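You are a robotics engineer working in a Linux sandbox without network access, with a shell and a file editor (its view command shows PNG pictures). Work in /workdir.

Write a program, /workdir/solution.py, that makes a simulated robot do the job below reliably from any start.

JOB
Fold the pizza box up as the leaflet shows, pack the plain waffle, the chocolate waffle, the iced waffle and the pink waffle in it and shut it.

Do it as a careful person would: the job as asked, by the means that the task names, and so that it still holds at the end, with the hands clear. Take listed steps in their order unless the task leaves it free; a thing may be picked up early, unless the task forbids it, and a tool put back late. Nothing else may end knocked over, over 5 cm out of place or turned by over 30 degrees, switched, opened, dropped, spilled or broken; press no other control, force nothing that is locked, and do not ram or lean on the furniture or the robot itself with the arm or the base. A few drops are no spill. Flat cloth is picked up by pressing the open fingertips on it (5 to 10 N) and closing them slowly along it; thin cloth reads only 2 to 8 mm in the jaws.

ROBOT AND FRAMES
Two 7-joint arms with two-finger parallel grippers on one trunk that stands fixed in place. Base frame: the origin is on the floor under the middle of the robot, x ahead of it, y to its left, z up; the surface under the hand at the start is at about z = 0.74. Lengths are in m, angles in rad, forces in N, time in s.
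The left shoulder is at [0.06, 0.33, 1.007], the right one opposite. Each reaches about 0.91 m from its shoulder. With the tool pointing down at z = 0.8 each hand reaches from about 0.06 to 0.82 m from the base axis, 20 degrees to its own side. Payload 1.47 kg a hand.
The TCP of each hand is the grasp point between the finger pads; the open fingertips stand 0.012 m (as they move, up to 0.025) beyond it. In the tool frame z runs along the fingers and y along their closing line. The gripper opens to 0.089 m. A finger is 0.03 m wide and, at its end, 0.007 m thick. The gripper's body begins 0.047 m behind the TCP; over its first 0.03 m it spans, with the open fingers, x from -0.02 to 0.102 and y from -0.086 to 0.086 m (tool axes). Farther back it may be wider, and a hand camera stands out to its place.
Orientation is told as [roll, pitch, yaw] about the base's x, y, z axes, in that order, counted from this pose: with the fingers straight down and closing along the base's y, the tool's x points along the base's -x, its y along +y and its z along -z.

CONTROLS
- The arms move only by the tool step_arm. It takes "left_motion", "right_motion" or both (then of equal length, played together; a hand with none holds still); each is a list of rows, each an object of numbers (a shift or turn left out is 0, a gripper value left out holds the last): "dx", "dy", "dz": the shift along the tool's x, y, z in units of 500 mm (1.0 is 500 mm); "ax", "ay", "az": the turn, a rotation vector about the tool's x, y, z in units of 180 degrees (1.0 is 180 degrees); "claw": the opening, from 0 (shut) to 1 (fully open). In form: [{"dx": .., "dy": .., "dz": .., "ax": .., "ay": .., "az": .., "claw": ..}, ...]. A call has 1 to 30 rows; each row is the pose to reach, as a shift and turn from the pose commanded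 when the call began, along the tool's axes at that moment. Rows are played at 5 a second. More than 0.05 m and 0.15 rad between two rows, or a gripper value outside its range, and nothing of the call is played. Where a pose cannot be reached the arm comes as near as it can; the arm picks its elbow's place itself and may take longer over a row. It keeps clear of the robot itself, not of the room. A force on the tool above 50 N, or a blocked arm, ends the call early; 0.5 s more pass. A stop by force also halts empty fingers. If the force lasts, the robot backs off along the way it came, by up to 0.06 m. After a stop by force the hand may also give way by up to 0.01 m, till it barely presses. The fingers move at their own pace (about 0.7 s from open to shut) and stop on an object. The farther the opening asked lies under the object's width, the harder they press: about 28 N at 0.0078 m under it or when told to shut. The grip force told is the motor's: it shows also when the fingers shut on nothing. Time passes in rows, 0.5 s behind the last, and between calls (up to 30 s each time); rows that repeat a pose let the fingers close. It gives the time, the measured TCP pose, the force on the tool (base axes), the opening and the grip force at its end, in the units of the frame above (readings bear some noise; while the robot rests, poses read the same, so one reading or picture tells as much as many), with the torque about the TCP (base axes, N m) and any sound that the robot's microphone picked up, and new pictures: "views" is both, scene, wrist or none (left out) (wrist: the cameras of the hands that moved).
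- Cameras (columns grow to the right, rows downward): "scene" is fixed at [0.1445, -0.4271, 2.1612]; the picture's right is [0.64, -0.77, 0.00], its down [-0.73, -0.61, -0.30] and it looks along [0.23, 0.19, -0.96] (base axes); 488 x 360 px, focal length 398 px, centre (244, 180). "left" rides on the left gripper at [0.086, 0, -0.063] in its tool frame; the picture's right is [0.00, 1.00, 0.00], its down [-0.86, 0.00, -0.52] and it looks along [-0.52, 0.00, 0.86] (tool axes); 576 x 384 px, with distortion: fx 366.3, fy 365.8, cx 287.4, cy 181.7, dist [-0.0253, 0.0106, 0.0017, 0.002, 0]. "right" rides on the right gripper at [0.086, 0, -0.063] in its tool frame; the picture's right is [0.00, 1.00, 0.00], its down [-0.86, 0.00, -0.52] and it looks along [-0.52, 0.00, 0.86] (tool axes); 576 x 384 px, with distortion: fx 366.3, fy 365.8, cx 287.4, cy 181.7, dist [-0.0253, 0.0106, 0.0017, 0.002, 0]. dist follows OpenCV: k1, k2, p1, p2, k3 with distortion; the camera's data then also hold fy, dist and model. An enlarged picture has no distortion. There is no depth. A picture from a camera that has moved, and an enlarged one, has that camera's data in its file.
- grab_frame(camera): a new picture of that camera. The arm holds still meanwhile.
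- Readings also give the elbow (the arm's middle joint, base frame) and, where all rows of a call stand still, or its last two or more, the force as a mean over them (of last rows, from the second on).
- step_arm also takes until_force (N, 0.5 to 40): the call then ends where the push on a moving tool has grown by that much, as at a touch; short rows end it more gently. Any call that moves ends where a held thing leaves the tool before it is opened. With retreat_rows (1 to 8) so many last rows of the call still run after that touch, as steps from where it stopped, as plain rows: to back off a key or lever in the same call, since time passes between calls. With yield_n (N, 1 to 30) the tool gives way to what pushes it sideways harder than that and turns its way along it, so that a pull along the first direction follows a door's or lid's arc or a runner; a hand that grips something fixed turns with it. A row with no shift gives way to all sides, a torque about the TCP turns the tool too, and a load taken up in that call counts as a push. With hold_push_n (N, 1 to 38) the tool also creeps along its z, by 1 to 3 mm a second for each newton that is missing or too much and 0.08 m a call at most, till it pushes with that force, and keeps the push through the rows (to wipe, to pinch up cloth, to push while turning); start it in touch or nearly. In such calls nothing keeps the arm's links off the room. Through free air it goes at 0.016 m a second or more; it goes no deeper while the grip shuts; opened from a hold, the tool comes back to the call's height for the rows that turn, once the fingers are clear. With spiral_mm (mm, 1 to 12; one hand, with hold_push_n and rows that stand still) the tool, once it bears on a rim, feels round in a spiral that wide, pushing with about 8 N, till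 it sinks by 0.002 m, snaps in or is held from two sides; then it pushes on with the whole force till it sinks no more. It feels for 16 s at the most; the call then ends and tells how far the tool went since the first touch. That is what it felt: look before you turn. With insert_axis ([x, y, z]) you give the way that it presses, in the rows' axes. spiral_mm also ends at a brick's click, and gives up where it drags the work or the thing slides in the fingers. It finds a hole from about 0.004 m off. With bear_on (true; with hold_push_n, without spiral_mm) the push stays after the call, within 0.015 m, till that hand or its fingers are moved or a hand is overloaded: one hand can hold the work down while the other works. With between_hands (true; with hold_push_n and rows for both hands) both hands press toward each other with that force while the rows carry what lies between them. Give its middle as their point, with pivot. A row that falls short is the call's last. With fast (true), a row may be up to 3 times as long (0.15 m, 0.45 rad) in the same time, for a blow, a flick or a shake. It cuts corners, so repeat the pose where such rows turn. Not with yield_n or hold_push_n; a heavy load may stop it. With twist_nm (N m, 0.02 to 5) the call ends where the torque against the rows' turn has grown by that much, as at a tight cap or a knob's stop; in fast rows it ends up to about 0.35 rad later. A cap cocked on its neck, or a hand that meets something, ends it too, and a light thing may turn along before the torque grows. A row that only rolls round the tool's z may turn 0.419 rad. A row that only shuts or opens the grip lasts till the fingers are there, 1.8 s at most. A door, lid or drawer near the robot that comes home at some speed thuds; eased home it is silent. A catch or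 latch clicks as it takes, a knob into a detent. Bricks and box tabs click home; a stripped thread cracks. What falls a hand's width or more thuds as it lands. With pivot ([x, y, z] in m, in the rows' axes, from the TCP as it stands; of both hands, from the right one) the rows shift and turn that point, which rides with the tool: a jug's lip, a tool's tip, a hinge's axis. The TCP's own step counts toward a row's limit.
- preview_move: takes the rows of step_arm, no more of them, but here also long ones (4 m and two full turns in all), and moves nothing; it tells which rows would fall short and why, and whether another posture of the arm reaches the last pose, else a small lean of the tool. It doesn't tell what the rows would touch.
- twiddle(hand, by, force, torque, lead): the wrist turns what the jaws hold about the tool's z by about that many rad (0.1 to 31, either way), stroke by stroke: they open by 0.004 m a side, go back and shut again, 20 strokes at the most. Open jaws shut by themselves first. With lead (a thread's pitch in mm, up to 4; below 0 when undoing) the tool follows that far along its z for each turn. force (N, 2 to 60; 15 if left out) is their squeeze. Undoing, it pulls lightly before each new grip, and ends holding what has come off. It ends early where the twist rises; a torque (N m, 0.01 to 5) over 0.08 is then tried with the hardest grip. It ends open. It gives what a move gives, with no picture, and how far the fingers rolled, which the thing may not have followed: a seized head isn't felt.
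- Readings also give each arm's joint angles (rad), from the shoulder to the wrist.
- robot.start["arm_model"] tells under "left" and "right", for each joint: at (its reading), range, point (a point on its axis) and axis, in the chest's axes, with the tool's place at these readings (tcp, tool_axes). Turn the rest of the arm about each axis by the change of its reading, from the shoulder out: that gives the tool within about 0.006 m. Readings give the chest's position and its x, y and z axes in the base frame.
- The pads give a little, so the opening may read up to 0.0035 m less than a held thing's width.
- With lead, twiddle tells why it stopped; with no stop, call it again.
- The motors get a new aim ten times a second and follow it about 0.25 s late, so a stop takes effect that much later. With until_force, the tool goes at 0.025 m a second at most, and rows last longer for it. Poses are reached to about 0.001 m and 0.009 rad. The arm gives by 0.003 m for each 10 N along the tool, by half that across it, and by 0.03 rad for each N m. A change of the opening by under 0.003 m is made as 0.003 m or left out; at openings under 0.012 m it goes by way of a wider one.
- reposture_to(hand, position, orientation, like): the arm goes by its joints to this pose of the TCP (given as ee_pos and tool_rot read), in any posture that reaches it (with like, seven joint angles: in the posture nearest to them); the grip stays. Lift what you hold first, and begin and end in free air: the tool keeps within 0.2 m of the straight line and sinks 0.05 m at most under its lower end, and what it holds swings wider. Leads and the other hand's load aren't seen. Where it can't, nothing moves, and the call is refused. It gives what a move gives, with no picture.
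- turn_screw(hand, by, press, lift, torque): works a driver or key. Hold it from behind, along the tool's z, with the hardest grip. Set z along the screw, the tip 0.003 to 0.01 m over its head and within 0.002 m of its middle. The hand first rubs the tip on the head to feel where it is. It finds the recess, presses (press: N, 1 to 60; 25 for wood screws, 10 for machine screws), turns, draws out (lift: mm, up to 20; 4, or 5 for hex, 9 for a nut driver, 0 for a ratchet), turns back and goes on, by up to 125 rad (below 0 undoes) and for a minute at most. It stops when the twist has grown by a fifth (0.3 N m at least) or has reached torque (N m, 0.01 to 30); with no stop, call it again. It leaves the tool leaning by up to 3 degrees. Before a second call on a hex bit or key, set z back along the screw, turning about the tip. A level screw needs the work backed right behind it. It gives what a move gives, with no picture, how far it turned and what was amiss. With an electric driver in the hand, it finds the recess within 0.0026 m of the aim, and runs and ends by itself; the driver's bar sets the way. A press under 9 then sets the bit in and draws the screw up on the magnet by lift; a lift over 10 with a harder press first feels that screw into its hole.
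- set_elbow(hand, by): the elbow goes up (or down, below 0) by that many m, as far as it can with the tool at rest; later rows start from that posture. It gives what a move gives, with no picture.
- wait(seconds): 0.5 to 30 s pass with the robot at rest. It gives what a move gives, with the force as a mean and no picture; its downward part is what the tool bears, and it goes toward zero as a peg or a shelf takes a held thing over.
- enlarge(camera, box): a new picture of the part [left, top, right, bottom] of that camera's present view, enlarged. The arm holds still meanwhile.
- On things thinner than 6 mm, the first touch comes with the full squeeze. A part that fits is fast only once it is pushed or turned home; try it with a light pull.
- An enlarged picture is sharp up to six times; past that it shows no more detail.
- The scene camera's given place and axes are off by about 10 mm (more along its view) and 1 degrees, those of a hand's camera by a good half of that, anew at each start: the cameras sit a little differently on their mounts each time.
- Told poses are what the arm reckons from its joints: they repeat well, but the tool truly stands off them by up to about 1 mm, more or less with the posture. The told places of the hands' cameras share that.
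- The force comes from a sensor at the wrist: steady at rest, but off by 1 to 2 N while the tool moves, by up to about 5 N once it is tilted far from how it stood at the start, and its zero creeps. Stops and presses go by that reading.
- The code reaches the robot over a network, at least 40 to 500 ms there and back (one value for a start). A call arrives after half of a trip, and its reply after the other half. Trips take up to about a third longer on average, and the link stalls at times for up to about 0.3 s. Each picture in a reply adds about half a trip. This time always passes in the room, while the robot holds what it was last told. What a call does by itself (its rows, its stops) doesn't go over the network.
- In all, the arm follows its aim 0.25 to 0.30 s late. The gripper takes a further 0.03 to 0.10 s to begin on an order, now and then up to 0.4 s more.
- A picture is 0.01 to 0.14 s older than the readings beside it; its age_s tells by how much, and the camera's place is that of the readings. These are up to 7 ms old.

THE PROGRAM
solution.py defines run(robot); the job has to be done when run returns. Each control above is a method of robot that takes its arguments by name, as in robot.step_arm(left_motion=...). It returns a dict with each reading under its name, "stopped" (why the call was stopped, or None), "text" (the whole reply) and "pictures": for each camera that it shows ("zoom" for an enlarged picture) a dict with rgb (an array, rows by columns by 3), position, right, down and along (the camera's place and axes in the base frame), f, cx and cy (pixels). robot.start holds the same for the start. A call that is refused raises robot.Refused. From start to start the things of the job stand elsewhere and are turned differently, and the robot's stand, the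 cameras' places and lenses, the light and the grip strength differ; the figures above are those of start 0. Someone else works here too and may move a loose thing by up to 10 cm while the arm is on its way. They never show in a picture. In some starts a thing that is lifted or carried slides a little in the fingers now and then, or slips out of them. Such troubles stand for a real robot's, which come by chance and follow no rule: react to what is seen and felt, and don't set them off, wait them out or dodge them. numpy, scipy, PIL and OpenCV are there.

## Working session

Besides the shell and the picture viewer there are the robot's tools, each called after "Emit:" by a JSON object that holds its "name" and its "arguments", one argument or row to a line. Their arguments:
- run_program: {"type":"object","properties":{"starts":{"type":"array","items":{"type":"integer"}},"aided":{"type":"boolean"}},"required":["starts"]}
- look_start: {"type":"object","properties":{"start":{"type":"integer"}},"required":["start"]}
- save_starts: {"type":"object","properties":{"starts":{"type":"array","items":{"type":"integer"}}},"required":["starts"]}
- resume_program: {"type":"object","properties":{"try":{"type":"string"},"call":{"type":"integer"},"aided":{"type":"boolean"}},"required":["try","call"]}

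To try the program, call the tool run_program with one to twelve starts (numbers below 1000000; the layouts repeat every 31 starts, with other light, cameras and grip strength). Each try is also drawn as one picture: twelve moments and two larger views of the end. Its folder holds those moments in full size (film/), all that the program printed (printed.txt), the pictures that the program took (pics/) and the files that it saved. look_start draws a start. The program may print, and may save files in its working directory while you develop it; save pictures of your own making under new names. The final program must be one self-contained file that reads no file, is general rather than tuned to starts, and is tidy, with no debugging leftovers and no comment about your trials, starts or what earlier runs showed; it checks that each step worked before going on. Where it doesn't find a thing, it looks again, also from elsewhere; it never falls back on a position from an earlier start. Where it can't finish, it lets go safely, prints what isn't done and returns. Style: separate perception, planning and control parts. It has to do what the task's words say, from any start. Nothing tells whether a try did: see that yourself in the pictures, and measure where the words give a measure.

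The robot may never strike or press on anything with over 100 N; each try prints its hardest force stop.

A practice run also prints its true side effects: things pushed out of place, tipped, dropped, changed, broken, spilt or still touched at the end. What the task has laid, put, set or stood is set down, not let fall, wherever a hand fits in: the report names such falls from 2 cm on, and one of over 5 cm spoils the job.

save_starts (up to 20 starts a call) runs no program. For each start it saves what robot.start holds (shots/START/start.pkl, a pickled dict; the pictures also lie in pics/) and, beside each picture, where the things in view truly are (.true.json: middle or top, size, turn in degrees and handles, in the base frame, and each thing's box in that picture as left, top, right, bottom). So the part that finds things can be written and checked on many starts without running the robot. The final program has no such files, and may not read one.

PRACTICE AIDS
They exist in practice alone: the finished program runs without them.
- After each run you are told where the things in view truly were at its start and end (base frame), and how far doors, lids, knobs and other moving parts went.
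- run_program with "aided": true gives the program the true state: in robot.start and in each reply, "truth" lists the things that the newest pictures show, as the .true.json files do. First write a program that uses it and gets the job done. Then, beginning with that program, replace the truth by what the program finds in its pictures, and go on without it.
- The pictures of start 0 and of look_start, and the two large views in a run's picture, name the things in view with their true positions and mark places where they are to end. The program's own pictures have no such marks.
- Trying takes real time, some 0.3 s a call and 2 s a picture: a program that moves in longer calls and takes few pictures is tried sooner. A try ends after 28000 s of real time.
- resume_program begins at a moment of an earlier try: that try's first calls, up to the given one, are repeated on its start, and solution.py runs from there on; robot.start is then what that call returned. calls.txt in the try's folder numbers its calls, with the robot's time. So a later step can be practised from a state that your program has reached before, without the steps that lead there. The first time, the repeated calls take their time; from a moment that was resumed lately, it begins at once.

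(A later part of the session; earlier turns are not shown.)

```bash
cd /workdir; sed -n 331,640p src/d_planning.py
```

```text
        return Way(vec(0, FLAP_CREASE - out, height), leaning(-lean, V, U), vec(0, 12, fingertip(24)), 24)

    return Step("back wall", "right", pin("left", 0, 15, 18, 26), [
        right_stroke([scooping(52, 60), scooping(52, 20)], 30),
        right_stroke([scooping(52, 6), scooping(20, 6), level(2, 1, gap=24)], 8),
        right_stroke([level(2, 1)] * 3 + [level(wall, lid, pull=2) for wall, lid in ((4, 3), (10, 7), (20, 8), (30, 7))]
                     + [level(wall, 5, pull=1) for wall in (45, 60, 75, 92, 92)], 15, feels_card=True),
        right_stroke([on_flap(wall, 0) for wall in (75, 60, 45, 30, 15)] + [on_flap(0, 0, lean=-5), on_flap(0, 0, lean=8)], 25),
        right_stroke([on_flap(0, 0, 44, lean=0), on_flap(0, 0, 49, lean=0), on_flap(0, 0, 49, 70, lean=0)], 15)],
        {"flap": 47, "back wall": 4}, -200, settles=True)


def lid_step():
    """Stands the lid up again by its flap, and leaves it leaning back."""
    return Step("lid", "right", pin("left", 0, 15, 18, 26), [
        right_stroke([on_flap(0, 0, 49, 80), on_flap(0, 0, 49, 40)], 30),
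        right_stroke([on_flap(0, 0, 49)] + [on_flap(0, 0)] * 3, 15),
        right_stroke([on_flap(wall, lid, pull=2) for wall, lid in ((4, 3), (10, 7), (20, 8), (30, 7))]
                     + [on_flap(wall, 5, pull=1) for wall in (45, 60, 75, 92, 92)], 15, feels_card=True),
        right_stroke([on_flap(wall, 0) for wall in (75, 60, 45, 35)], 25),
        right_stroke([on_flap(35, 0, 44), on_flap(35, 0, 49), on_flap(35, 0, 49, 60)], 15)],
        {"back wall": 28}, -200, settles=True)


def shut_step(lid_rest, sideways):
    """The right hand pushes the lid over, against the left as a stop; the left then tucks the flap in."""
    def tilted(lean, camera_side):
        return turn_by(-V * sideways) @ leaning(lean, V, camera_side)

    def pusher(point, lean, force=ZERO):
        return Way(point, leaning(lean, V, U), vec(0, -TIP_HALF_THICKNESS, TIP), force=force)

    def over(lid, radius):
        return pusher(lid_point(91, lid, radius, 1.5), -45, vec(0, *(1.5 * heading(180 - lid))))

    def stop(v, height=42):
        return Way(vec(0, v, height), leaning(42, V, U), vec(0, TIP_HALF_THICKNESS, TIP))

    def tucking(ajar, radius, press=0):
        return Way(lid_point(90, 90 - ajar, radius, -20), tilted(21 - ajar, U), vec(0, -30, fingertip(60)), 60, vec(0, *(press * heading(ajar))))

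    def pressing(ajar, press=0):
        return Way(lid_point(90, 90 - ajar, 160, 1.5), tilted(-8 - ajar, U), vec(0, 34, fingertip(60)), 60, UP * press)

    def backed(ways, step):
        return Stroke({"left": ways, "right": [behind.but(force=-0.8 * way.force * (1, 1, 0)) for way in ways]}, step)

    outside = lid_point(lid_rest, 0, LID_LENGTH, 0) - 30 * V
    behind = pusher(vec(0, -HALF_LENGTH - CARD / 2, 35), -50)
    return Step("shut", "right", None, [
        Stroke({"left": [stop(115, 110), stop(115), stop(109)]}, 20),
        Stroke({"right": [pusher(outside + UP * 70, -20), pusher(outside, -30), pusher(outside - UP * 35, -45)]}, 30),
        Stroke({"right": [pusher(lid_point(lid_rest - 6, 0, 182, 1.5), -45)] + [pusher(lid_point(wall, lid, 180, 1.5), -45) for wall, lid in (
            (lid_rest + 5, 3), (50, 4), (65, 6), (80, 8)) if wall > lid_rest]}, 12),
        Stroke({"right": [over(12, 170), over(25, 140), over(35, 110), over(45, 90), over(52, 75), over(58, 70)]}, 10),
        Stroke({"left": [stop(140), stop(150, 200)]}, 40),
        Stroke({"left": [tucking(45, 235).lifted(30), tucking(45, 235)]}, 40),
        Stroke({"left": [tucking(35, 232), tucking(25, 232)]}, 12),
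        Stroke({"right": [pusher(vec(0, v, z), -50) for v, z in ((-100, 100), (-135, 60), (-125, 35))] + [behind]}, 15),
        backed([tucking(15, 232)], 12),
        backed([tucking(14, 215, 1), tucking(14, 206, 4), tucking(14, 200, 6), tucking(11, 200, 6), tucking(8, 200, 5), tucking(8, 212)], 3),
        backed([pressing(8), pressing(4, 1), pressing(0, 2)], 5),
        backed([pressing(0).lifted(60)], 12),
        Stroke({"right": [behind.shifted(-30 * V), behind.shifted(vec(0, -70, 110))]}, 30)],
        {"lid": 92, "back wall": 89, "flap": 88})


def grasp(waffle, lean, flip, endwise=False, above=0.0):
    """The jaws round the waffle, or so far above it; the hand leans away from its camera."""
    camera_side, width = (flip * U, WAFFLE_LENGTH) if endwise else (flip * V, WAFFLE_WIDTH)
    slant = np.sin(np.radians(lean))
    way = Way(camera_side * 18 * slant + UP * (waffle.floor + above + 3 + TIP_HALF_WIDTH * slant),
              leaning(lean, -camera_side, camera_side), vec(0, 0, fingertip(width - 4)), width)
    return waffle.tilt.carry(waffle.frame.carry(way))


def slots(turn):
    """Four places for waffles in the box; the two that are far from the left shoulder come first."""
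    return [Frame(0, -2, turn).place(Frame(u, v, 0)) for v in (-44, 44) for u in (36.5, -36.5)]


def packing_step(turn, lean):
    ways = [grasp(Waffle(slot, CARD), min(lean, 10) if i > 1 else lean, -1).shifted(-UP * TABLE_Z) for i, slot in enumerate(slots(turn))]
    return Step("packing", "left", None, [Stroke({"left": ways}, 30)], {})


# Each stage lists the forms in which it can be done, the best first. Either side may be the first to go up.
FOLDING = [*([side_step(which, lean) for lean in (36, 30)] for which in SIGN),
           *([ear_step(which, "front", lean) for lean in (0, 12)] for which in SIGN),
           [front_step()],
           *([ear_step(which, "back", 0)] for which in SIGN),
           [lid_edge_step(lean) for lean in (26, 35, 45, 52)],
           [back_wall_step(lean) for lean in (48, 40)],
           *([wing_step(which, lean) for lean in (36, 45, 52)] for which in SIGN),
           [lid_step()]]
ORDERS = [FOLDING, [FOLDING[1], FOLDING[0], *FOLDING[2:]]]
PACKING = [packing_step(turn, lean) for lean in (0, 10, 20) for turn in (0, 90)]
SHUTTING = [shut_step(28, sideways) for sideways in (0, 10)]
TUCKING_FROM = 5
LID_STATES = [{"back wall": wall, "lid": lid, "flap": flap} for wall, lid, flap in (
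    (89, 91, 88), (28, 0, 47), (88, 84, 75), (88, 84, 30), (86, 74, 47), (84, 60, 47), (80, 42, 47), (70, 20, 47), (50, 5, 47), (15, 0, 47))]


# Holds for sliding the box. One hand pressed on the flat blank shifts it, and it takes two to turn it;
# once a side stands, the right hand's jaws take that.
SHIFTING_HOLDS = [{"right": Way(vec(0, -10, CARD), leaning(lean, -U, U), vec(-np.sign(lean) * TIP_HALF_WIDTH, 0, fingertip(FULL_GAP)),
                                FULL_GAP, UP * 20)} for lean in (0, 18, -18)]
TURNING_HOLDS = [{"left": pin("left", 0, 60, 14, 26), "right": pin("right", u, v, 14, lean)}
                 for u, v, lean in ((0, -230, 10), (60, -230, 0), (60, -130, 0))]
SIDE_HOLDS = {which + " side": [{"right": Way(vec(s * (HALF_WIDTH + 1), -25, 28), leaning(lean, -V, side * V), TIP_MIDDLE)}
                                for lean in (0, 20) for side in (1, -1)] for which, s in SIGN.items()}


class Stands:
    """Many frames at once, in which the box could stand."""

    def __init__(self, frames):
        self.frames = frames
        self.origins = np.array([frame.origin for frame in frames])[:, None]
        self.axes = np.array([frame.axes.T for frame in frames])

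    def outer(self, points):
        return np.asarray(points) @ self.axes + self.origins

    def spare_reach(self, hand, ways):
        return spare_reach(hand, self.outer([way.tcp for way in ways]), np.array([way.axes[:, 2] for way in ways]) @ self.axes).min(axis=1)


def rim_points(folds):
    return np.concatenate([np.linspace(start, end, 8) for polygon in faces(folds)[::2] for start, end in zip(polygon, np.roll(polygon, 1, axis=0))])


def lowest_points(points):
    """The lowest point in each small column, leaving out those over the middle of the box."""
    points = points[(np.abs(points[:, 0]) > 90) | (points[:, 1] > 95) | (points[:, 1] < -340)]
    points = points[np.argsort(points[:, 2])]
    return points[np.unique(np.round(points[:, :2] / 15), axis=0, return_index=True)[1]]


class Arranger:
    """Chooses the form of each step and where the box should stand for it, with as few drags as will do."""
    DRAG_COST = 2.0

    def __init__(self, room, stages):
        self.room, self.stages = room, stages
        self.folds = list(itertools.accumulate((forms[0].result for forms in stages), lambda a, b: {**a, **b}, initial={}))
        near = TABLE_GRID.points()[room.within_table > 0][:, 0].min()
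        self.stands = Stands([Frame(*values) for values in itertools.product(
            np.arange(near + 85, near + 330, 16), np.arange(-420, 180, 20), np.arange(-35, 36, 7))])
        self.prospects = self._prospects(self.stands, 0)

    def margins(self, step, folds, stands):
        """By how much the step keeps within reach, clear of the room and on the table, at each stand."""
        ways = {hand: [way for stroke in step.strokes for way in stroke.ways.get(hand, ())] for hand in HANDS}
        ways[OTHER[step.worker]] += [step.grip] if step.grip else []
        every = ways["left"] + ways["right"]
        swept = lowest_points(np.concatenate([rim_points(folds)] + [hand_points(way, 200) for way in every]))
        borne = [ZERO, -95 * V, step.grip.point if step.grip else ZERO]
        edges = [ZERO] + [way.point for way in every if way.point[2] < 1 and way.force[:2].any()]
        return np.min([stands.spare_reach(hand, ways[hand]) - 10 for hand in HANDS if ways[hand]] + [
            self.room.clearance(stands.outer(swept)).min(axis=1),
            (TABLE_GRID.lookup(self.room.within_table, stands.outer(borne)) - (75, 35, 25)).min(axis=1),
            np.abs(TABLE_GRID.lookup(self.room.within_table, stands.outer(edges)) - 6).min(axis=1) * 4 - 42], axis=0)

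    def _costs(self, stage, stands):
        margins = np.array([self.margins(step, self.folds[stage], stands) for step in self.stages[stage]])
        costs = np.clip(15 - margins, 0, None) / 10 + 2 * np.clip(2 - margins, 0, None) + 0.3 * np.arange(len(margins))[:, None]
        step = self.stages[stage][0]
        if step.grip:
            reach = np.linalg.norm((stands.outer([step.grip.point])[:, 0] - SHOULDER[OTHER[step.worker]])[:, :2], axis=1)
            costs += np.clip(reach - step.grip_reach, 0, None) / 10
        return costs

    def _prospects(self, stands, first, known=None):
        """For each stage, the least cost of it and all later ones if the box stands so when it begins."""
        prospects = {len(self.stages): np.zeros(len(stands.frames))}
        for stage in reversed(range(first, len(self.stages))):
            elsewhere = (known or prospects)[stage + 1].min() + self.DRAG_COST
            prospects[stage] = self._costs(stage, stands).min(axis=0) + np.minimum(prospects[stage + 1], elsewhere)
        return prospects

    def staying(self, stage, frame):
        """The cost of all that is left, if the box isn't slid before this stage."""
        return self._prospects(Stands([frame]), stage, self.prospects)[stage][0]

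    def outlook(self, frame):
        """The cost of the whole job for a flat blank that lies so."""
        return min(self.staying(0, frame), self.prospects[0].min() + 2 * self.DRAG_COST)

    def form(self, stage, frame):
        return self.stages[stage][int(np.argmin(self._costs(stage, Stands([frame]))))]

    def hold_for(self, holds, frames):
        """The first of the holds that the hands can keep through these frames, if any."""
        path = Stands(frames)
        for hold in holds:
            if all(path.spare_reach(hand, [way]).min() > 8 and all(abs(lean_and_roll(hand, frames[i].carry(way))[1]) < 125 for i in (0, -1))
                   and self.room.clearance(path.outer(hand_points(way.but(gap=max(way.gap, 36)), 200))).min() > -8 for hand, way in hold.items()):
                return hold
        return None

    def drag(self, stage, frame, folds, leave):
        """A hold and the frames through which to slide the box to a better stand, or None if it stands well enough.

        With `leave`, the box is to go some way off in any case.
        """
        staying = self.staying(stage, frame) + 12 * leave
        apart = np.array([frame.apart(goal) for goal in self.stands.frames])
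        side_holds = [hold for side, holds in SIDE_HOLDS.items() if folds.get(side) for hold in holds]
        shifts = (apart[:, 1] <= 3.6) & (not side_holds)
        costs = self.prospects[stage] + apart @ (0.003, 0.01) + self.DRAG_COST * (1 if side_holds else 2 - 0.3 * shifts)
        costs[apart @ (1, 2) < (60 if leave else 12)] = np.inf
        if not side_holds and not self.hold_for(TURNING_HOLDS, [frame]):
            costs[~shifts] = np.inf
        outline = lowest_points(rim_points(folds))
        for i in np.argsort(costs)[:600]:
            if costs[i] >= staying:
                break
            goal = replace(self.stands.frames[i], turn=frame.turn) if shifts[i] else self.stands.frames[i]
            frames = [frame.toward(goal, share) for share in np.linspace(0, 1, 9)]
            clearances = self.room.clearance(Stands(frames).outer(outline)).min(axis=1)
            if clearances.min() >= min(clearances[0], clearances[-1], 0) - 3:
                hold = self.hold_for(side_holds or (SHIFTING_HOLDS if shifts[i] else TURNING_HOLDS), frames)
                if hold:
                    return hold, frames
        return None


@dataclass(frozen=True)
class Carry:
    """How to take a waffle (see grasp), and where to set it down."""
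    lean: float
    flip: int
    endwise: bool
    goal: Waffle


class Packer:
    """Chooses how the left hand takes each waffle and where it puts it."""
    APPROACH, RELEASE = 14.0, 6.0

    def __init__(self, room, box, waffles):
        self.room, self.box, self.waffles = room, box, waffles

    def headroom(self, points, name):
        """How far the points keep from the box's walls, its lid and the other waffles."""
        blocks = [(self.box.place(Frame(u, v, 0)), half) for u, v, half in (
            (101.5, 0, (2, 107, 50)), (-101.5, 0, (2, 107, 50)), (0, 103, (102, 5, 51)), (0, -104, (102, 2, 50)), (0, -250, (102, 110, 150)))]
        blocks += [(waffle.frame, (WAFFLE_WIDTH / 2, WAFFLE_LENGTH / 2, waffle.floor + WAFFLE_HEIGHT))
                   for other, waffle in self.waffles.items() if other != name]
        return min((np.abs(frame.inner(points)) - half).max(axis=1).min() for frame, half in blocks)

    def strain(self, name, waffle, lean, flip, endwise, spread):
        """The cost of that grasp at that place, with the jaws `spread` wider; infinite where it can't be done."""
        way = grasp(waffle, lean, flip, endwise)
        reach = min(spare_reach("left", way.tcp + UP * height, way.axes[:, 2]) for height in (0, 80))
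        slant, roll = map(np.linalg.norm, lean_and_roll("left", way))
        if reach < 4 or roll > 125 or slant > 48:
            return np.inf
        points = hand_points(way.but(gap=min(way.gap + spread, FULL_GAP)), 13)
        points = points[points[:, 2] < TABLE_Z + 260]
        room = min(self.headroom(points, name), (TABLE_GRID.lookup(self.room.from_stand, points) + 0.45 * (points[:, 2] - TABLE_Z)).min() - 10)
        return slant / 30 + max(0, roll - 90) / 30 + max(0, 15 - reach) / 10 + max(0, 2 - room) ** 2 if room > -2.5 else np.inf

    def takes(self, name, leans, endwise):
        """The ways in which that waffle can be taken: (cost, lean, flip)."""
        options = [(self.strain(name, self.waffles[name], lean, flip, endwise, self.APPROACH), lean, flip) for lean in leans for flip in (1, -1)]
        return sorted(option for option in options if option[0] < np.inf)

    def free_slots(self, names, turn):
        """As many slots as there are names, the farthest from all other waffles."""
        others = [waffle.frame for name, waffle in self.waffles.items() if name not in names]
        frames = [self.box.place(slot) for slot in slots(turn)]
        return sorted(frames, key=lambda frame: -min([frame.apart(other)[0] for other in others], default=0))[:len(names)]

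    def plan(self, names, turn):
        """The cost of packing these waffles and the carry for the first, with the free slots shared out best among them."""
        goals, leans = [Waffle(frame, CARD) for frame in self.free_slots(names, turn)], (0, 10, 20, 30)
        puts = [{lean: self.strain(names[0], goal, lean, -1, False, self.RELEASE) for lean in leans} for goal in goals]
        table = []
        for name in names:
            takes = self.takes(name, leans, False)
            table.append([min([(cost + put[lean], Carry(lean, flip, False, goal)) for cost, lean, flip in takes]
                              + [(min(20 + min(put.values()), 100), None)], key=lambda option: option[0]) for goal, put in zip(goals, puts)])
        order = min(itertools.permutations(range(len(goals))), key=lambda order: sum(row[i][0] for row, i in zip(table, order)))
        return min(sum(row[i][0] for row, i in zip(table, order)), 1000), table[0][order[0]][1]

    def relay(self, name):
        """A carry to a free spot on the table, from where the waffle can be taken in any way; None if it can't be got at."""
        takes = sorted((cost + 2 * endwise, lean, flip, endwise) for endwise in (False, True)
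                       for cost, lean, flip in self.takes(name, (0, 10, 20, 30, 38, 45), endwise))
        if not takes:
            return None
        _, lean, flip, endwise = takes[0]
        room, start = self.room, self.waffles[name].frame.origin
        spots = TABLE_GRID.points()[::6, ::6][np.minimum.reduce([room.within_table, room.from_board, room.from_stand])[::6, ::6] > 65]
        for spot in sorted(spots, key=lambda spot: np.linalg.norm(spot - start)):
            outward = spot - SHOULDER["left"]
            if not 300 < np.linalg.norm(outward[:2]) < 660 or self.headroom(spot[None], name) < 90 or np.abs(self.box.inner(spot)).max() < 110:
                continue
            goal = Waffle(Frame(*spot[:2], angle_of(outward) + (180 if endwise else 90)), 0.0)
            if (self.strain(name, goal, lean, -1, endwise, self.APPROACH) < np.inf
                    and min(self.strain(name, goal, 0, flip, False, self.APPROACH) for flip in (1, -1)) < 1):
                return Carry(lean, flip, endwise, goal)
        raise Trouble(f"there is no free spot for the {name} waffle")
```

```bash
cd /workdir; cat src/e_control.py
```

```text
# ========================================================================= control

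class Chain:
    """One arm's kinematics (m, rad), for working out how far it gives under a load."""
    JOINT_GIVE = vec(1.0, 0.86, 1.09, 1.29, 1.7, 1.2, 1.2) * 1e-3
    GREATEST_GIVE = 32.5

    def __init__(self, start, hand):
        model = start["arm_model"][hand]
        chest, origin = np.array(start["chest axes"]).T, np.array(start["chest position"])
        self.zero = np.array(model["at"])
        self.lowest, self.highest = np.array(model["range"]).T
        self.points = np.array(model["point"]) @ chest.T + origin
        self.joint_axes = np.array([unit(axis) for axis in model["axis"]]) @ chest.T
        self.tcp = chest @ model["tcp"] + origin
        self.axes = Rotation.from_matrix(chest @ np.array(model["tool_axes"]).T).as_matrix()

    def forward(self, joints):
        """The tool's place and axes, and the Jacobian."""
        turns = Rotation.from_rotvec(self.joint_axes * (joints - self.zero)[:, None]).as_matrix()
        turn, shift = np.eye(3), ZERO
        points, axes = np.empty((7, 3)), np.empty((7, 3))
        for i in range(7):
            points[i], axes[i] = turn @ self.points[i] + shift, turn @ self.joint_axes[i]
            turn = turn @ turns[i]
            shift = points[i] - turn @ self.points[i]
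        tcp = turn @ self.tcp + shift
        return tcp, turn @ self.axes, np.vstack([np.cross(axes, tcp - points).T, axes.T])

    def inverse(self, way, joints, rounds):
        """Joint angles near `joints` that reach the way, and the error that is left."""
        weights = vec(1, 1, 1, 0.3, 0.3, 0.3)
        for _ in range(rounds):
            tcp, axes, jacobian = self.forward(joints)
            error = weights * np.r_[way.tcp / 1000 - tcp, np.radians(turn_of(way.axes @ axes.T))]
            jacobian = jacobian * weights[:, None]
            change = jacobian.T @ np.linalg.solve(jacobian @ jacobian.T + 1e-4 * np.eye(6), error)
            size = np.abs(change).max()
            joints = np.clip(joints + change * min(1, 0.3 / (size + 1e-9)), self.lowest + 0.02, self.highest - 0.02)
            if size < 1e-4:
                break
        return joints, np.linalg.norm(error)

    def easy_posture(self, way):
        """A posture for the way with the elbow up and the wrist far from its stops."""
        seeds = [vec(first, 0.2, third, 1.4, 0, 1.2, last) for last in (-2, 0, 2) for first, third in ((0.5, 0), (0, 0.6))]
        found = [self.inverse(way, seed, 60) for seed in seeds]
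        return min(found, key=lambda f: 1000 * f[1] + 0.3 * (abs(f[0][2]) + abs(f[0][4])) + 3 * max(0, abs(f[0][6]) - 2.5))[0]

    def aim(self, way, joints):
        """What to command so that the tool, bearing the way's force, ends up on the way.

        An aim that lies too far off would count as a blocked arm, so a stretched arm presses a little less.
        """
        if not way.force.any():
            return way.tcp, way.axes
        jacobian = self.forward(self.inverse(way, joints, 6)[0])[2]
        torque = np.cross(way.axes @ way.tip / 1000, way.force)
        give = jacobian @ (self.JOINT_GIVE * (jacobian.T @ np.r_[way.force, torque]))
        along = way.axes[:, 2]
        shift = 1000 * give[:3] + 0.2 * way.force + 0.1 * along * (along @ way.force)
        share = min(1.0, self.GREATEST_GIVE / np.linalg.norm(shift))
        return way.tcp - share * shift, turn_by(-share * np.degrees(give[3:] + 0.029 * torque)) @ way.axes


class Arms:
    """Drives both hands along ways given in the robot's frame."""
    ROWS_A_CALL = 30
    TURN_A_ROW = 7.8
    TOOL_GIVE, PAD_GIVE = 0.2, 3.2
    HIGH = 270.0
    WINDING_JOINTS, WOUND_UP, NEAR_STOPS = [0, 2, 4], (1.7, 1.1, 1.7), (1.9, 2.6, 2.2)

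    def __init__(self, robot):
        self.robot = robot
        self.reading = robot.start
        self.clicks = 0
        self.chain = {hand: Chain(robot.start, hand) for hand in HANDS}
        self.way = {hand: self.measured(hand) for hand in HANDS}
        self.sent = {hand: (way.tcp, way.axes) for hand, way in self.way.items()}

    def measured(self, hand):
        axes = Rotation.from_euler("xyz", self.reading[hand + "_tool_rot"]).as_matrix() @ FINGERS_DOWN
        gap = float(np.clip(self.reading[hand + "_opening"] * 1000, 0, FULL_GAP))
        return Way(np.array(self.reading[hand + "_ee_pos"]) * 1000, axes, gap=gap)

    def force(self, hand):
        return np.array(self.reading.get(hand + "_mean force", self.reading[hand + "_ft_force"]))

    def overshoot(self, hand, way):
        """How far the edge that the finger bears on lies beyond where the way has it; nothing if it isn't felt."""
        direction = unit(way.force * (1, 1, 0))
        felt = self.force(hand) @ direction
        if felt < 0.4 * way.force @ direction:
            return ZERO
        beyond = (self.measured(hand).about(way.tip).point - way.point) @ direction + self.TOOL_GIVE * felt - self.PAD_GIVE
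        return direction * np.clip(beyond, -5, 5)

    def squeeze(self, hand):
        return self.reading[hand + "_grasp_force"]

    def joints(self, hand):
        return np.array(self.reading[hand + "_joint angles"])

    def picture(self, camera):
        return self._listen(self.robot.grab_frame(camera=camera))["pictures"][camera]

    def jump(self, hand, way):
        """Goes by the joints, through free air, into an easy posture."""
        orientation = Rotation.from_matrix(way.axes @ FINGERS_DOWN).as_euler("xyz")
        self.reading = self._listen(self.robot.reposture_to(hand=hand, position=(way.tcp / 1000).tolist(), orientation=orientation.tolist(),
                                                            like=self.chain[hand].easy_posture(way).tolist()))
        if self.reading["stopped"]:
            self._resume_from_here(hand)
            raise Trouble(f"the {hand} arm was stopped on its way")
        self.way[hand] = way.but(gap=self.way[hand].gap)
        self.sent[hand] = way.tcp, way.axes

    def move(self, ways, step=45.0, push=6.0, rest=0, until_force=None):
        """Leads each hand through its list of ways, in rows of at most `step` mm and `push` N.

        With `until_force` it ends at a touch, and tells whether there was one.
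        """
        rows = {hand: [] for hand in ways}
        for i in range(max(map(len, ways.values()))):
            legs = {hand: (self.way[hand], route[min(i, len(route) - 1)]) for hand, route in ways.items()}
            count = max(self._row_count(here, goal, step, push) for here, goal in legs.values())
            for hand, (here, goal) in legs.items():
                for k in range(count):
                    way = here.toward(goal, (k + 1) / count)
                    rows[hand].append((*self.chain[hand].aim(way, self.joints(hand)), way.gap))
                self.way[hand] = goal
        rows = {hand: poses + poses[-1:] * rest for hand, poses in rows.items()}
        while any(rows.values()):
            rows = self._play(rows, until_force)
            if rows is None:
                return True
        return False

    def travel(self, goals, height):
        """Takes hands through free air, at least `height` over the table."""
        try:
            self.move({hand: route(hand, self.way[hand], goal, height) for hand, goal in goals.items()})
        except Shortfall:
            self.move({hand: route(hand, self.way[hand], goal, 0) for hand, goal in goals.items()})
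        for hand in goals:
            here, (tcp, axes) = self.measured(hand), self.sent[hand]
            if np.linalg.norm(here.tcp - tcp) > 2 or np.linalg.norm(turn_of(here.axes.T @ axes)) > 1:
                self._resume_from_here(hand)

    def unwind(self, hand):
        """Brings an arm with wound-up joints into an easy posture, high over the table; a low hand goes there only if it must."""
        way = self.way[hand]
        if np.any(np.abs(self.joints(hand)[self.WINDING_JOINTS]) > (self.WOUND_UP if way.tcp[2] > TABLE_Z + self.HIGH else self.NEAR_STOPS)):
            high = within_reach(hand, raised(way, self.HIGH))
            with suppress(Shortfall, self.robot.Refused):
                self.move({hand: [high]})
                self.jump(hand, high)
            self.move({hand: [way]})

    def press(self, hand, grip):
        """Comes down from hovering, feeling for anything in the way, and presses.

        The result is the grip, corrected for where the card was met and for how far the arm really gives.
        """
        if self.move({hand: [grip.lifted(7)]}, 10, until_force=4):
            raise Trouble("something is in the way of the hand")
        idle, wanted = self.force(hand), grip.force[2]
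        self.move({hand: [grip.lifted(2), grip.but(force=0.55 * grip.force)]}, 4, rest=2)
        if not wanted:
            return grip
        grip = grip.shifted(UP * np.clip(self.measured(hand).tcp[2] - grip.tcp[2], -3, 3))
        for share in (0.55, 1.0):
            felt = (self.force(hand) - idle)[2]
            if felt < 0.2 * wanted:
                raise Trouble("there is nothing under the hand")
            grip = grip.but(force=UP * np.clip(grip.force[2] * share * wanted / felt, 0.45 * wanted, 1.15 * wanted))
            self.move({hand: [grip]}, 4, rest=2)
        return grip

    def _listen(self, reply):
        self.clicks += sum(line.count("click") for line in reply["text"].splitlines() if line.startswith("heard"))
        return reply

    def _row_count(self, here, goal, step, push):
        return int(np.ceil(max(np.linalg.norm(goal.tcp - here.tcp) / step, np.linalg.norm(goal.point - here.about(goal.tip).point) / step,
                               np.linalg.norm(turn_of(here.axes.T @ goal.axes)) / self.TURN_A_ROW,
                               np.linalg.norm(goal.force - here.force) / push, 0.5) - 1e-6))

    def _play(self, rows, until_force):
        """Plays one call's worth of rows; gives those that are left, or None after a wanted touch."""
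        now = {hand: poses[:self.ROWS_A_CALL] for hand, poses in rows.items()}
        arguments = {hand + "_motion": [self._row(hand, *pose) for pose in poses] for hand, poses in now.items()}
        if until_force:
            arguments["until_force"] = until_force
        try:
            self.reading = self._listen(self.robot.step_arm(**arguments))
        except self.robot.Refused as refusal:
            for hand in rows:
                self.way[hand] = Way(*self.sent[hand], gap=self.way[hand].gap)
            raise Shortfall(f"a move was refused: {refusal}") from refusal
        text, stopped = self.reading["text"], self.reading["stopped"]
        shortfalls = np.array(re.findall(r"short by ([\d.]+) m and ([\d.]+) rad", text), float).reshape(-1, 2)
        if not stopped and np.all(shortfalls < (0.004, 0.03)):
            self.sent.update({hand: poses[-1][:2] for hand, poses in now.items()})
            return {hand: poses[self.ROWS_A_CALL:] for hand, poses in rows.items()}
        if stopped and "left the tool" in text:
            return self._rest_of(rows)
        for hand in rows:
            self._resume_from_here(hand)
        if not stopped:
            raise Shortfall("a pose is out of reach")
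        if not until_force:
            raise Trouble(f"a move was {stopped}")
        return None

    def _row(self, hand, tcp, axes, gap):
        start, start_axes = self.sent[hand]
        values = np.r_[start_axes.T @ (tcp - start) / 500, turn_of(start_axes.T @ axes) / 180, np.clip(gap / FULL_GAP, 0, 1)]
        return dict(zip(("dx", "dy", "dz", "ax", "ay", "az", "claw"), values.tolist()))

    def _rest_of(self, rows):
        """The rows that a call had not yet played when something slid off a finger."""
        reached = 1
        for hand, poses in rows.items():
            here = self.measured(hand)
            self.sent[hand] = here.tcp, here.axes
            misses = [np.linalg.norm(tcp - here.tcp) + 3 * np.linalg.norm(turn_of(axes.T @ here.axes))
                      for tcp, axes, _ in poses[:self.ROWS_A_CALL]]
            reached = max(reached, int(np.argmin(misses)))
        return {hand: poses[reached:] for hand, poses in rows.items()}

    def _resume_from_here(self, hand):
        here = self.measured(hand)
        self.way[hand] = here.but(gap=self.way[hand].gap)
        self.sent[hand] = here.tcp, here.axes
```

```bash
cd /workdir; cat src/f_job.py
```

```text
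# ============================================================================= job

class Job:
    """Folds, packs and shuts the box, looking before and after every step."""
    ATTEMPTS = 6
    BRACE = 0.65
    HOVER = 70.0
    CARRY = 70.0
    SHUT, AJAR = 6.0, 35.0

    def __init__(self, robot):
        self.arms = Arms(robot)
        self.cameras = {camera: Calibration() for camera in (*HANDS, "scene")}
        self.start_views = [View(camera, picture, self.cameras[camera]) for camera, picture in robot.start["pictures"].items()]
        self.folds, self.waffles, self.packed = {}, {}, set()
        self.regrips = Counter()
        self.box = self.room = self.arranger = None
        self.stages_done, self.holding = 0, False

    # ---- looking

    def view(self, camera):
        return View(camera, self.arms.picture(camera), self.cameras[camera])

    def travel(self, **goals):
        self.arms.travel(goals, max(polygon[:, 2].max() for polygon in faces(self.folds)) + 60)
        for hand in goals:
            self.arms.unwind(hand)

    def scan(self, shift):
        """Views of the whole table, taken from `shift` farther to the left."""
        def looking(eye_y, target):
            return viewing(vec(480, eye_y + shift, TABLE_Z + 520), vec(*target, TABLE_Z), U)

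        views = [self.view("scene")]
        for left, right in (((420, 150), (420, -420)), ((720, 150), (720, -330)), ((600, 330), (560, -680))):
            with suppress(Shortfall):
                self.travel(left=looking(200, left), right=looking(-380, right))
            views += [self.view(hand) for hand in HANDS]
        views.append(self.view("scene"))
        self.travel(**{hand: resting(hand) for hand in HANDS})
        return views

    def circle(self, middle):
        """Views of that point from each hand, at several heights and turns of the wrist."""
        views = []
        for hand in HANDS:
            bearing = angle_of(middle - SHOULDER[hand])
            for roll, height in ((-70, 400), (0, 280), (70, 400)):
                with suppress(Shortfall):
                    self.travel(**{hand: watching(hand, middle, vec(*heading(bearing + roll), 0), height)})
                views.append(self.view(hand))
            self.travel(**{hand: resting(hand)})
        return views + [self.view("scene")]

    def survey(self):
        """Finds the blank, calibrates the cameras on it, maps the table and chooses the order of the two sides."""
        for hand in ("right", "left"):
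            self.arms.jump(hand, resting(hand))
        for shift, least_agreement in ((0, 0.6), (-60, 0.5), (60, 0.4)):
            for calibration in self.cameras.values():
                calibration.mount = np.zeros(6)
            wide = self.scan(shift)
            close = self.circle(search_box(wide, {}, 0).outer(-30 * V))
            views = ([] if shift else self.start_views) + wide + close
            sighting = fit_box(views, search_box(close, {}, 0), {}, (), tuple(self.cameras), (16, 10, 5, 3, 2))
            if sighting.agreement > least_agreement:
                break
        else:
            raise Trouble("the blank wasn't found")
        self.box, self.room = sighting.frame, Room(views, sighting)
        arrangers = [Arranger(self.room, [*order, PACKING, SHUTTING]) for order in ORDERS]
        self.arranger = min(arrangers, key=lambda arranger: arranger.outlook(self.box))

    def locate(self, views):
        """Fits the box anew, and searches the table for it if it isn't where it was."""
        sighting = fit_box(views, self.box, self.folds, tuple(self.folds))
        if sighting.agreement < 0.35:
            found = search_box(views + [self.view("scene")], self.folds, self.box.turn)
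            elsewhere = fit_box(views, found, self.folds, tuple(self.folds))
            sighting = elsewhere if elsewhere.agreement > max(sighting.agreement, 0.15) + 0.03 else sighting
        if sighting.agreement < 0.08:
            raise Trouble("the box isn't to be seen")
        moved = self.box.apart(sighting.frame)[0]
        self.set_box(sighting.frame)
        return moved

    def set_box(self, frame):
        """Notes the box's new place; what lies in it has gone along."""
        self.waffles.update({name: Waffle(frame.place(waffle.frame.within(self.box)), CARD)
                             for name, waffle in self.waffles.items() if waffle.floor == CARD})
        self.box = frame

    def overlooking(self, hand, v):
        """The hand's camera over the box, on its own side of `v`."""
        return watching(hand, self.box.outer(vec(-10, v + SIDE[hand] * 60, 0)), self.box.axes @ U, aside=self.box.axes @ V * SIDE[hand] * 80)

    def overlook(self, hand, v):
        """A view from over the box, or from as near to there as the arm gets."""
        with suppress(Shortfall):
            self.travel(**{hand: self.overlooking(hand, v)})
        return self.view(hand)

    # ---- placing and folding the box

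    def release(self, *hands):
        self.arms.move({hand: [self.arms.way[hand].lifted(1), self.arms.way[hand].lifted(7)] for hand in hands}, 5)
        self.arms.move({hand: [self.arms.way[hand].lifted(self.HOVER)] for hand in hands}, 30)

    def slide(self, hold, frames):
        """Slides the box through the frames, with the hands that the hold names."""
        def opened(way):
            return way if way.force.any() else way.but(gap=36.0)

        def dragging(ways):
            friction = -0.3 * ways[0].force[2] * unit(ways[-1].point - ways[0].point + UP * 5) * (1, 1, 0)
            return [way.but(force=way.force + friction) for way in ways[1:]] + ways[-1:]

        paths = {hand: [frame.carry(way) for frame in frames] for hand, way in hold.items()}
        self.travel(**{hand: opened(paths[hand][0]).lifted(self.HOVER) if hand in paths else resting(hand) for hand in HANDS})
        for hand, ways in paths.items():
            self.arms.press(hand, opened(ways[0]))
        self.arms.move({hand: ways[:1] for hand, ways in paths.items()}, rest=2)
        self.arms.move({hand: dragging(ways) for hand, ways in paths.items()}, 12)
        self.set_box(frames[-1])
        self.arms.move({hand: [opened(ways[-1])] for hand, ways in paths.items()}, rest=1)
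        self.release(*paths)
        if "left" in paths:
            self.travel(left=resting("left"))
        self.locate([self.overlook("right", 0)])

    def arrange(self, stage, leave=False):
        """Brings the box to where the coming steps have room; with `leave`, to another such place."""
        for attempt in range(self.ATTEMPTS):
            drag = self.arranger.drag(stage, self.box, self.folds, leave and not attempt)
            if not drag:
                return
            self.slide(*drag)

    def pin_down(self, step):
        """Brings the worker's camera over the box and has the other hand press the box on the table."""
        worker, holder = step.worker, OTHER[step.worker]
        hover = self.box.carry(step.grip).lifted(self.HOVER)
        try:
            self.travel(**{worker: self.overlooking(worker, step.grip.point[1]), holder: hover})
            view = self.view(worker)
        except Shortfall:
            self.travel(**{worker: resting(worker), holder: hover})
            view = self.overlook(worker, step.grip.point[1])
        if self.locate([view]) > 12:
            raise Trouble("the box has been moved")
        grip = self.arms.press(holder, self.box.carry(step.grip))
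        self.locate([self.view(worker)])
        return grip

    def play(self, step, grip=None):
        """Plays a step's strokes; a hand that holds the box braces against the other's push."""
        started, correction = set(), ZERO
        for stroke in step.strokes:
            ways = {hand: [self.box.carry(way).shifted(correction) for way in own] for hand, own in stroke.ways.items()}
            for hand in set(ways) - started:
                self.travel(**{hand: ways[hand][0]})
                started.add(hand)
            pushes = [way.force * (1, 1, 0) for own in ways.values() for way in own]
            if grip:
                ways[OTHER[step.worker]] = [grip.but(force=stroke.pinning * grip.force - self.BRACE * push) for push in pushes]
            self.arms.move(ways, stroke.step, push=3, rest=int(np.any(pushes)))
            if stroke.feels_edge:
                correction = self.arms.overshoot(step.worker, ways[step.worker][-1])
            if stroke.bears_edge and np.linalg.norm(self.arms.force(step.worker)[:2]) < 4:
                raise Trouble("the finger has slipped off the edge")
            if stroke.feels_card and self.arms.measured(step.worker).gap < CARD / 3:
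                raise Trouble("the flap isn't in the jaws")

    def took(self, step):
        """Tells whether the creases now stand as the step should leave them."""
        name, wanted = next(iter(step.result.items()))
        done = {**self.folds, **step.result}
        self.folds, before = done, self.folds
        if step.seen_from is None:
            return True
        views = [self.overlook(step.worker, step.seen_from)]
        snagged = self.locate(views) > 8 and step.snags
        guesses = [{**done, name: angle} for angle in sorted(range(-45 if "ear" in name else 0, 136, 5), key=lambda angle: abs(angle - wanted))]
        angle = likeliest(views, [Sighting(self.box, folds) for folds in guesses]).folds[name]
        if snagged or self.arms.clicks < step.clicks or angle < (0.75 if step.snags else 0.6) * wanted:
            self.folds = before
            return False
        return True

    def fold(self, stage):
        plain_form, self.arms.clicks = self.arranger.stages[stage][0], 0
        for attempt in range(self.ATTEMPTS):
            try:
                if attempt and plain_form.settles and self.took(plain_form):
                    return
                self.arrange(stage, leave=attempt in (2, 4))
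                step = self.arranger.form(stage, self.box)
                grip = self.pin_down(step)
                self.folds = {**dict.fromkeys(step.result, 0), **self.folds}
                self.play(step, grip)
                self.release(OTHER[step.worker])
                if self.took(step):
                    return
            except Trouble as trouble:
                self.recover(trouble)
        raise Trouble(f"the {plain_form.name} won't fold")

    def let_go(self):
        """Takes the load off both hands, sets down what they hold, opens them and lifts them clear."""
        with suppress(Trouble):
            if self.holding:
                way = self.arms.way["left"]
                self.arms.move({"left": [way.lifted(TABLE_Z + 3 - way.point[2])]}, 4, until_force=2.5)
        self.holding = False
        for hand in HANDS:
            way = self.arms.way[hand]
            opened = way.lifted(0 if way.gap else 12).but(gap=min(max(way.gap + 10, 30), FULL_GAP))
            if way.point[2] < TABLE_Z + 250:
                with suppress(Trouble):
                    self.arms.move({hand: [way.lifted(0), opened.but(gap=way.gap), opened, opened, opened, opened.lifted(self.HOVER)]}, 15)
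            elif CARD / 3 < self.arms.measured(hand).gap - way.gap:
                with suppress(Trouble):
                    self.arms.move({hand: [way.lifted(0).but(gap=FULL_GAP)]}, rest=5)
        for hand in HANDS:
            try:
                self.travel(**{hand: resting(hand)})
            except Trouble:
                with suppress(Trouble, self.arms.robot.Refused):
                    self.arms.jump(hand, resting(hand))

    def recover(self, trouble):
        print(f"trying again: {trouble}")
        self.let_go()
        self.locate([self.overlook("right", -30)])

    # ---- packing and shutting

    def watch(self, point, aside=(0, 0)):
        """A view of the point from the left hand, which stands off from over it by `aside`: away from its shoulder, and to the left."""
        outward = unit((point - SHOULDER["left"]) * (1, 1, 0))
        shift = aside[0] * outward + aside[1] * np.cross(UP, outward)
        with suppress(Shortfall):
            self.travel(left=watching("left", point - outward * 30, outward, 330, shift, FULL_GAP))
        return self.view("left")

    def find(self, names):
        """Looks for the waffles where the first was last seen, then over the board, the box and the table around.

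        The result is where the first one is, or else what is most like it.
        """
        board, box = self.room.board.origin, self.box.origin
        missing, matches = list(names), []
        last = [self.waffles[name].frame.origin for name in names[:1] if name in self.waffles]
        for point in last + [board, box, (board + box) / 2, board + V * 150, board + U * 120, box + V * 200]:
            view = self.watch(point)
            seen = {name: find_waffle(view, name, point, 220, self.box) for name in missing}
            self.waffles.update({name: waffle for name, waffle in seen.items() if waffle})
            missing = [name for name in missing if not seen[name]]
            if not missing:
                break
            if names[0] in missing:
                matches.append(match_waffle(view, names[0], point, 220, self.box, 2 * WAFFLE_HEIGHT))
        return max(matches, key=lambda match: match[0])[1] if names[0] in missing else self.waffles[names[0]].frame

    def study(self, names):
        """Finds the waffles anew, and looks at the first from all round, since it may lean on something."""
        name, near = names[0], self.find(names).origin
        views = [self.watch(near, aside) for aside in ((0, 130), (80, 0), (0, -130), (-80, 0))]
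        waffle = find_leaning(views, name, near)
        if not waffle:
            raise Trouble(f"the {name} waffle isn't to be seen")
        if waffle.tilt.angle < 9 and waffle.floor < WAFFLE_HEIGHT - 3:
            waffle = next(filter(None, (find_waffle(view, name, waffle.frame.origin, 30, self.box) for view in views)), waffle)
        self.waffles[name] = waffle

    def lies_as_thought(self, name, lean, flip, endwise):
        """Hovers over the waffle, notes exactly where it lies and tells whether it was thought to lie there."""
        waffle = self.waffles[name]
        self.travel(left=grasp(waffle, lean, flip, endwise, self.HOVER).but(gap=FULL_GAP))
        seen = find_waffle(self.view("left").levelled(waffle.tilt), name, waffle.frame.origin, 30, self.box, waffle.floor)
        turn = seen and wrap(seen.frame.turn - waffle.frame.turn, 180)
        as_thought = seen and seen.frame.apart(waffle.frame)[0] < 11 and abs(turn) < 12
        if not seen or not as_thought and waffle.floor != CARD:
            raise Trouble(f"the {name} waffle isn't where it was")
        self.waffles[name] = replace(waffle, frame=replace(seen.frame, turn=waffle.frame.turn + turn), view=seen.view)
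        return as_thought

    def take(self, name, carry):
        """Grips the waffle softly and lifts it; gives the way in which it was gripped."""
        waffle = self.waffles[name]
        grip, upward = grasp(waffle, carry.lean, carry.flip, carry.endwise), waffle.tilt.turn @ UP
        opened = grip.but(gap=min(grip.gap + Packer.APPROACH, FULL_GAP))
        self.arms.move({"left": [opened.shifted(24 * upward)]}, 20)
        if self.arms.move({"left": [opened]}, 2, until_force=3):
            rise = (self.arms.way["left"].tcp - grip.tcp) @ upward
            if rise > BOARD_HEIGHT:
                raise Trouble(f"a finger met something beside the {name} waffle")
            grip = grip.but(tip=grip.tip - grip.axes.T @ upward * (rise + 1.5))
        for squeeze in (5, 8.2):
            held = grip.but(gap=grip.gap - squeeze)
            self.arms.move({"left": [held]}, rest=2)
            if self.arms.squeeze("left") > 1.5:
                break
        if self.regrips[name] < 2 and abs(drift(waffle, self.view("left"))) > 7:
            self.regrips[name] += 1
            raise Trouble(f"the {name} waffle isn't held by its middle")
        self.holding = True
        self.arms.move({"left": [held.shifted(10 * upward), held.lifted(self.CARRY - min(waffle.floor, BOARD_HEIGHT))]}, 12)
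        self.check_held(name)
        return held

    def check_held(self, name):
        if self.arms.squeeze("left") < 0.5:
            self.holding = False
            raise Trouble(f"the {name} waffle isn't in the fingers")

    def bring(self, name, carry, held):
        """Carries the waffle over its goal, which follows the box; gives that goal and the way that sets it down there."""
        goal = carry.goal
        slot = goal.frame.within(self.box)
        for _ in range(self.ATTEMPTS):
            way = grasp(goal, carry.lean, -1, carry.endwise).but(tip=held.tip, gap=held.gap)
            self.arms.travel({"left": way.lifted(self.CARRY - goal.floor)}, 0)
            self.check_held(name)
            if self.locate([self.view("right")]) < 6 or goal.floor != CARD:
                return goal, way
            goal = Waffle(self.box.place(slot), CARD)
        raise Trouble("the box doesn't stand still")

    def set_down(self, name, way, width):
        """Lowers the waffle till it is borne and lets it go; tells whether it came down all the way."""
        touched = self.arms.move({"left": [way.lifted(-1)]}, 3, until_force=2.5)
        self.check_held(name)
        if touched and self.arms.way["left"].tcp[2] > way.tcp[2] + WAFFLE_HEIGHT - 2:
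            self.arms.move({"left": [way.lifted(self.CARRY)]}, 10)
            return False
        opened = self.arms.way["left"].but(gap=min(width + Packer.RELEASE, FULL_GAP))
        self.arms.move({"left": [opened]}, rest=2)
        self.holding = False
        self.arms.move({"left": [opened.lifted(25), opened.lifted(self.HOVER)]}, 10)
        return True

    def carry_over(self, name, carry):
        """Takes the waffle to the carry's goal, or back to where it was if something is in the way there."""
        width = WAFFLE_LENGTH if carry.endwise else WAFFLE_WIDTH
        held = self.take(name, carry)
        goal, way = self.bring(name, carry, held)
        if not self.set_down(name, way, width):
            self.arms.travel({"left": held.lifted(self.CARRY)}, 0)
            self.set_down(name, held, width)
            raise Trouble(f"the {name} waffle met something on its way down")
        self.waffles[name] = goal

    def pack_next(self, waiting, turn):
        """Packs the first of the waiting waffles, or brings it to where it can be taken better."""
        name = waiting[0]
        self.arrange(len(FOLDING))
        self.locate([self.overlook("right", -110)])
        packer = Packer(self.room, self.box, self.waffles)
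        carry = packer.plan([name for name in waiting if name in self.waffles], turn)[1] or packer.relay(name)
        if not carry:
            if self.waffles[name].floor != CARD:
                raise Trouble(f"the hand can't get at the {name} waffle")
            self.packed.add(name)
        elif self.lies_as_thought(name, carry.lean, carry.flip, carry.endwise):
            self.carry_over(name, carry)
            if self.lies_as_thought(name, carry.lean, -1, carry.endwise) and carry.goal.floor == CARD:
                self.packed.add(name)

    def pack(self):
        self.arrange(len(FOLDING))
        self.locate([self.overlook("right", -110)])
        self.find(WAFFLES)
        packer = Packer(self.room, self.box, self.waffles)
        turn = min((0, 90), key=lambda turn: packer.plan(list(self.waffles), turn)[0] if self.waffles else 0)
        unsure = False
        for _ in range(self.ATTEMPTS * len(WAFFLES)):
            waiting = [name for name in WAFFLES if name not in self.packed]
            if not waiting:
                return
            try:
                if unsure or waiting[0] not in self.waffles:
                    self.study(waiting)
                unsure = False
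                self.pack_next(waiting, turn)
            except Trouble as trouble:
                self.recover(trouble)
                unsure = True
        raise Trouble("not all the waffles are packed")

    def lid_opening(self):
        """How far the lid stands open, as seen from both hands."""
        with suppress(Shortfall):
            self.travel(left=self.overlooking("left", 0), right=self.overlooking("right", -110))
        views = [self.view(hand) for hand in HANDS]
        sightings = [fit_box(views, self.box, {**self.folds, **state}, tuple(state)) for state in LID_STATES]
        seen = likeliest(views, sightings)
        self.set_box(seen.frame)
        self.folds = seen.folds
        return 180 - seen.folds["back wall"] - seen.folds["lid"]

    def shut(self):
        stage = len(FOLDING) + 1
        self.arrange(stage)
        for _ in range(self.ATTEMPTS):
            try:
                opening = self.lid_opening()
                if opening < self.SHUT and self.folds["flap"] > 50:
                    return
                step = self.arranger.form(stage, self.box)
                if opening < self.AJAR:
                    step = replace(step, strokes=step.strokes[TUCKING_FROM:])
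                self.travel(left=self.box.carry(step.strokes[0].ways["left"][0]))
                if self.locate([self.view("right")]) > 12:
                    raise Trouble("the box has been moved")
                self.play(step)
            except Trouble as trouble:
                print(f"trying again: {trouble}")
                self.let_go()
        raise Trouble("the lid won't shut")

    def undone(self):
        """What is left of the job, in words."""
        stages = (self.arranger.stages if self.arranger else FOLDING)[self.stages_done:len(FOLDING)]
        return ([f"the {forms[0].name} isn't folded" for forms in stages]
                + [f"the {name} waffle isn't packed" for name in WAFFLES if name not in self.packed]
                + ["the box isn't shut"])


def run(robot):
    job = Job(robot)
    try:
        job.survey()
        for stage in range(len(FOLDING)):
            job.fold(stage)
            job.stages_done += 1
        job.pack()
        job.shut()
        print("done: the box is folded, packed and shut")
    except (Trouble, robot.Refused) as trouble:
        print(f"giving up, since {trouble}. Not done: {'; '.join(job.undone())}.")
    finally:
        job.let_go()
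```

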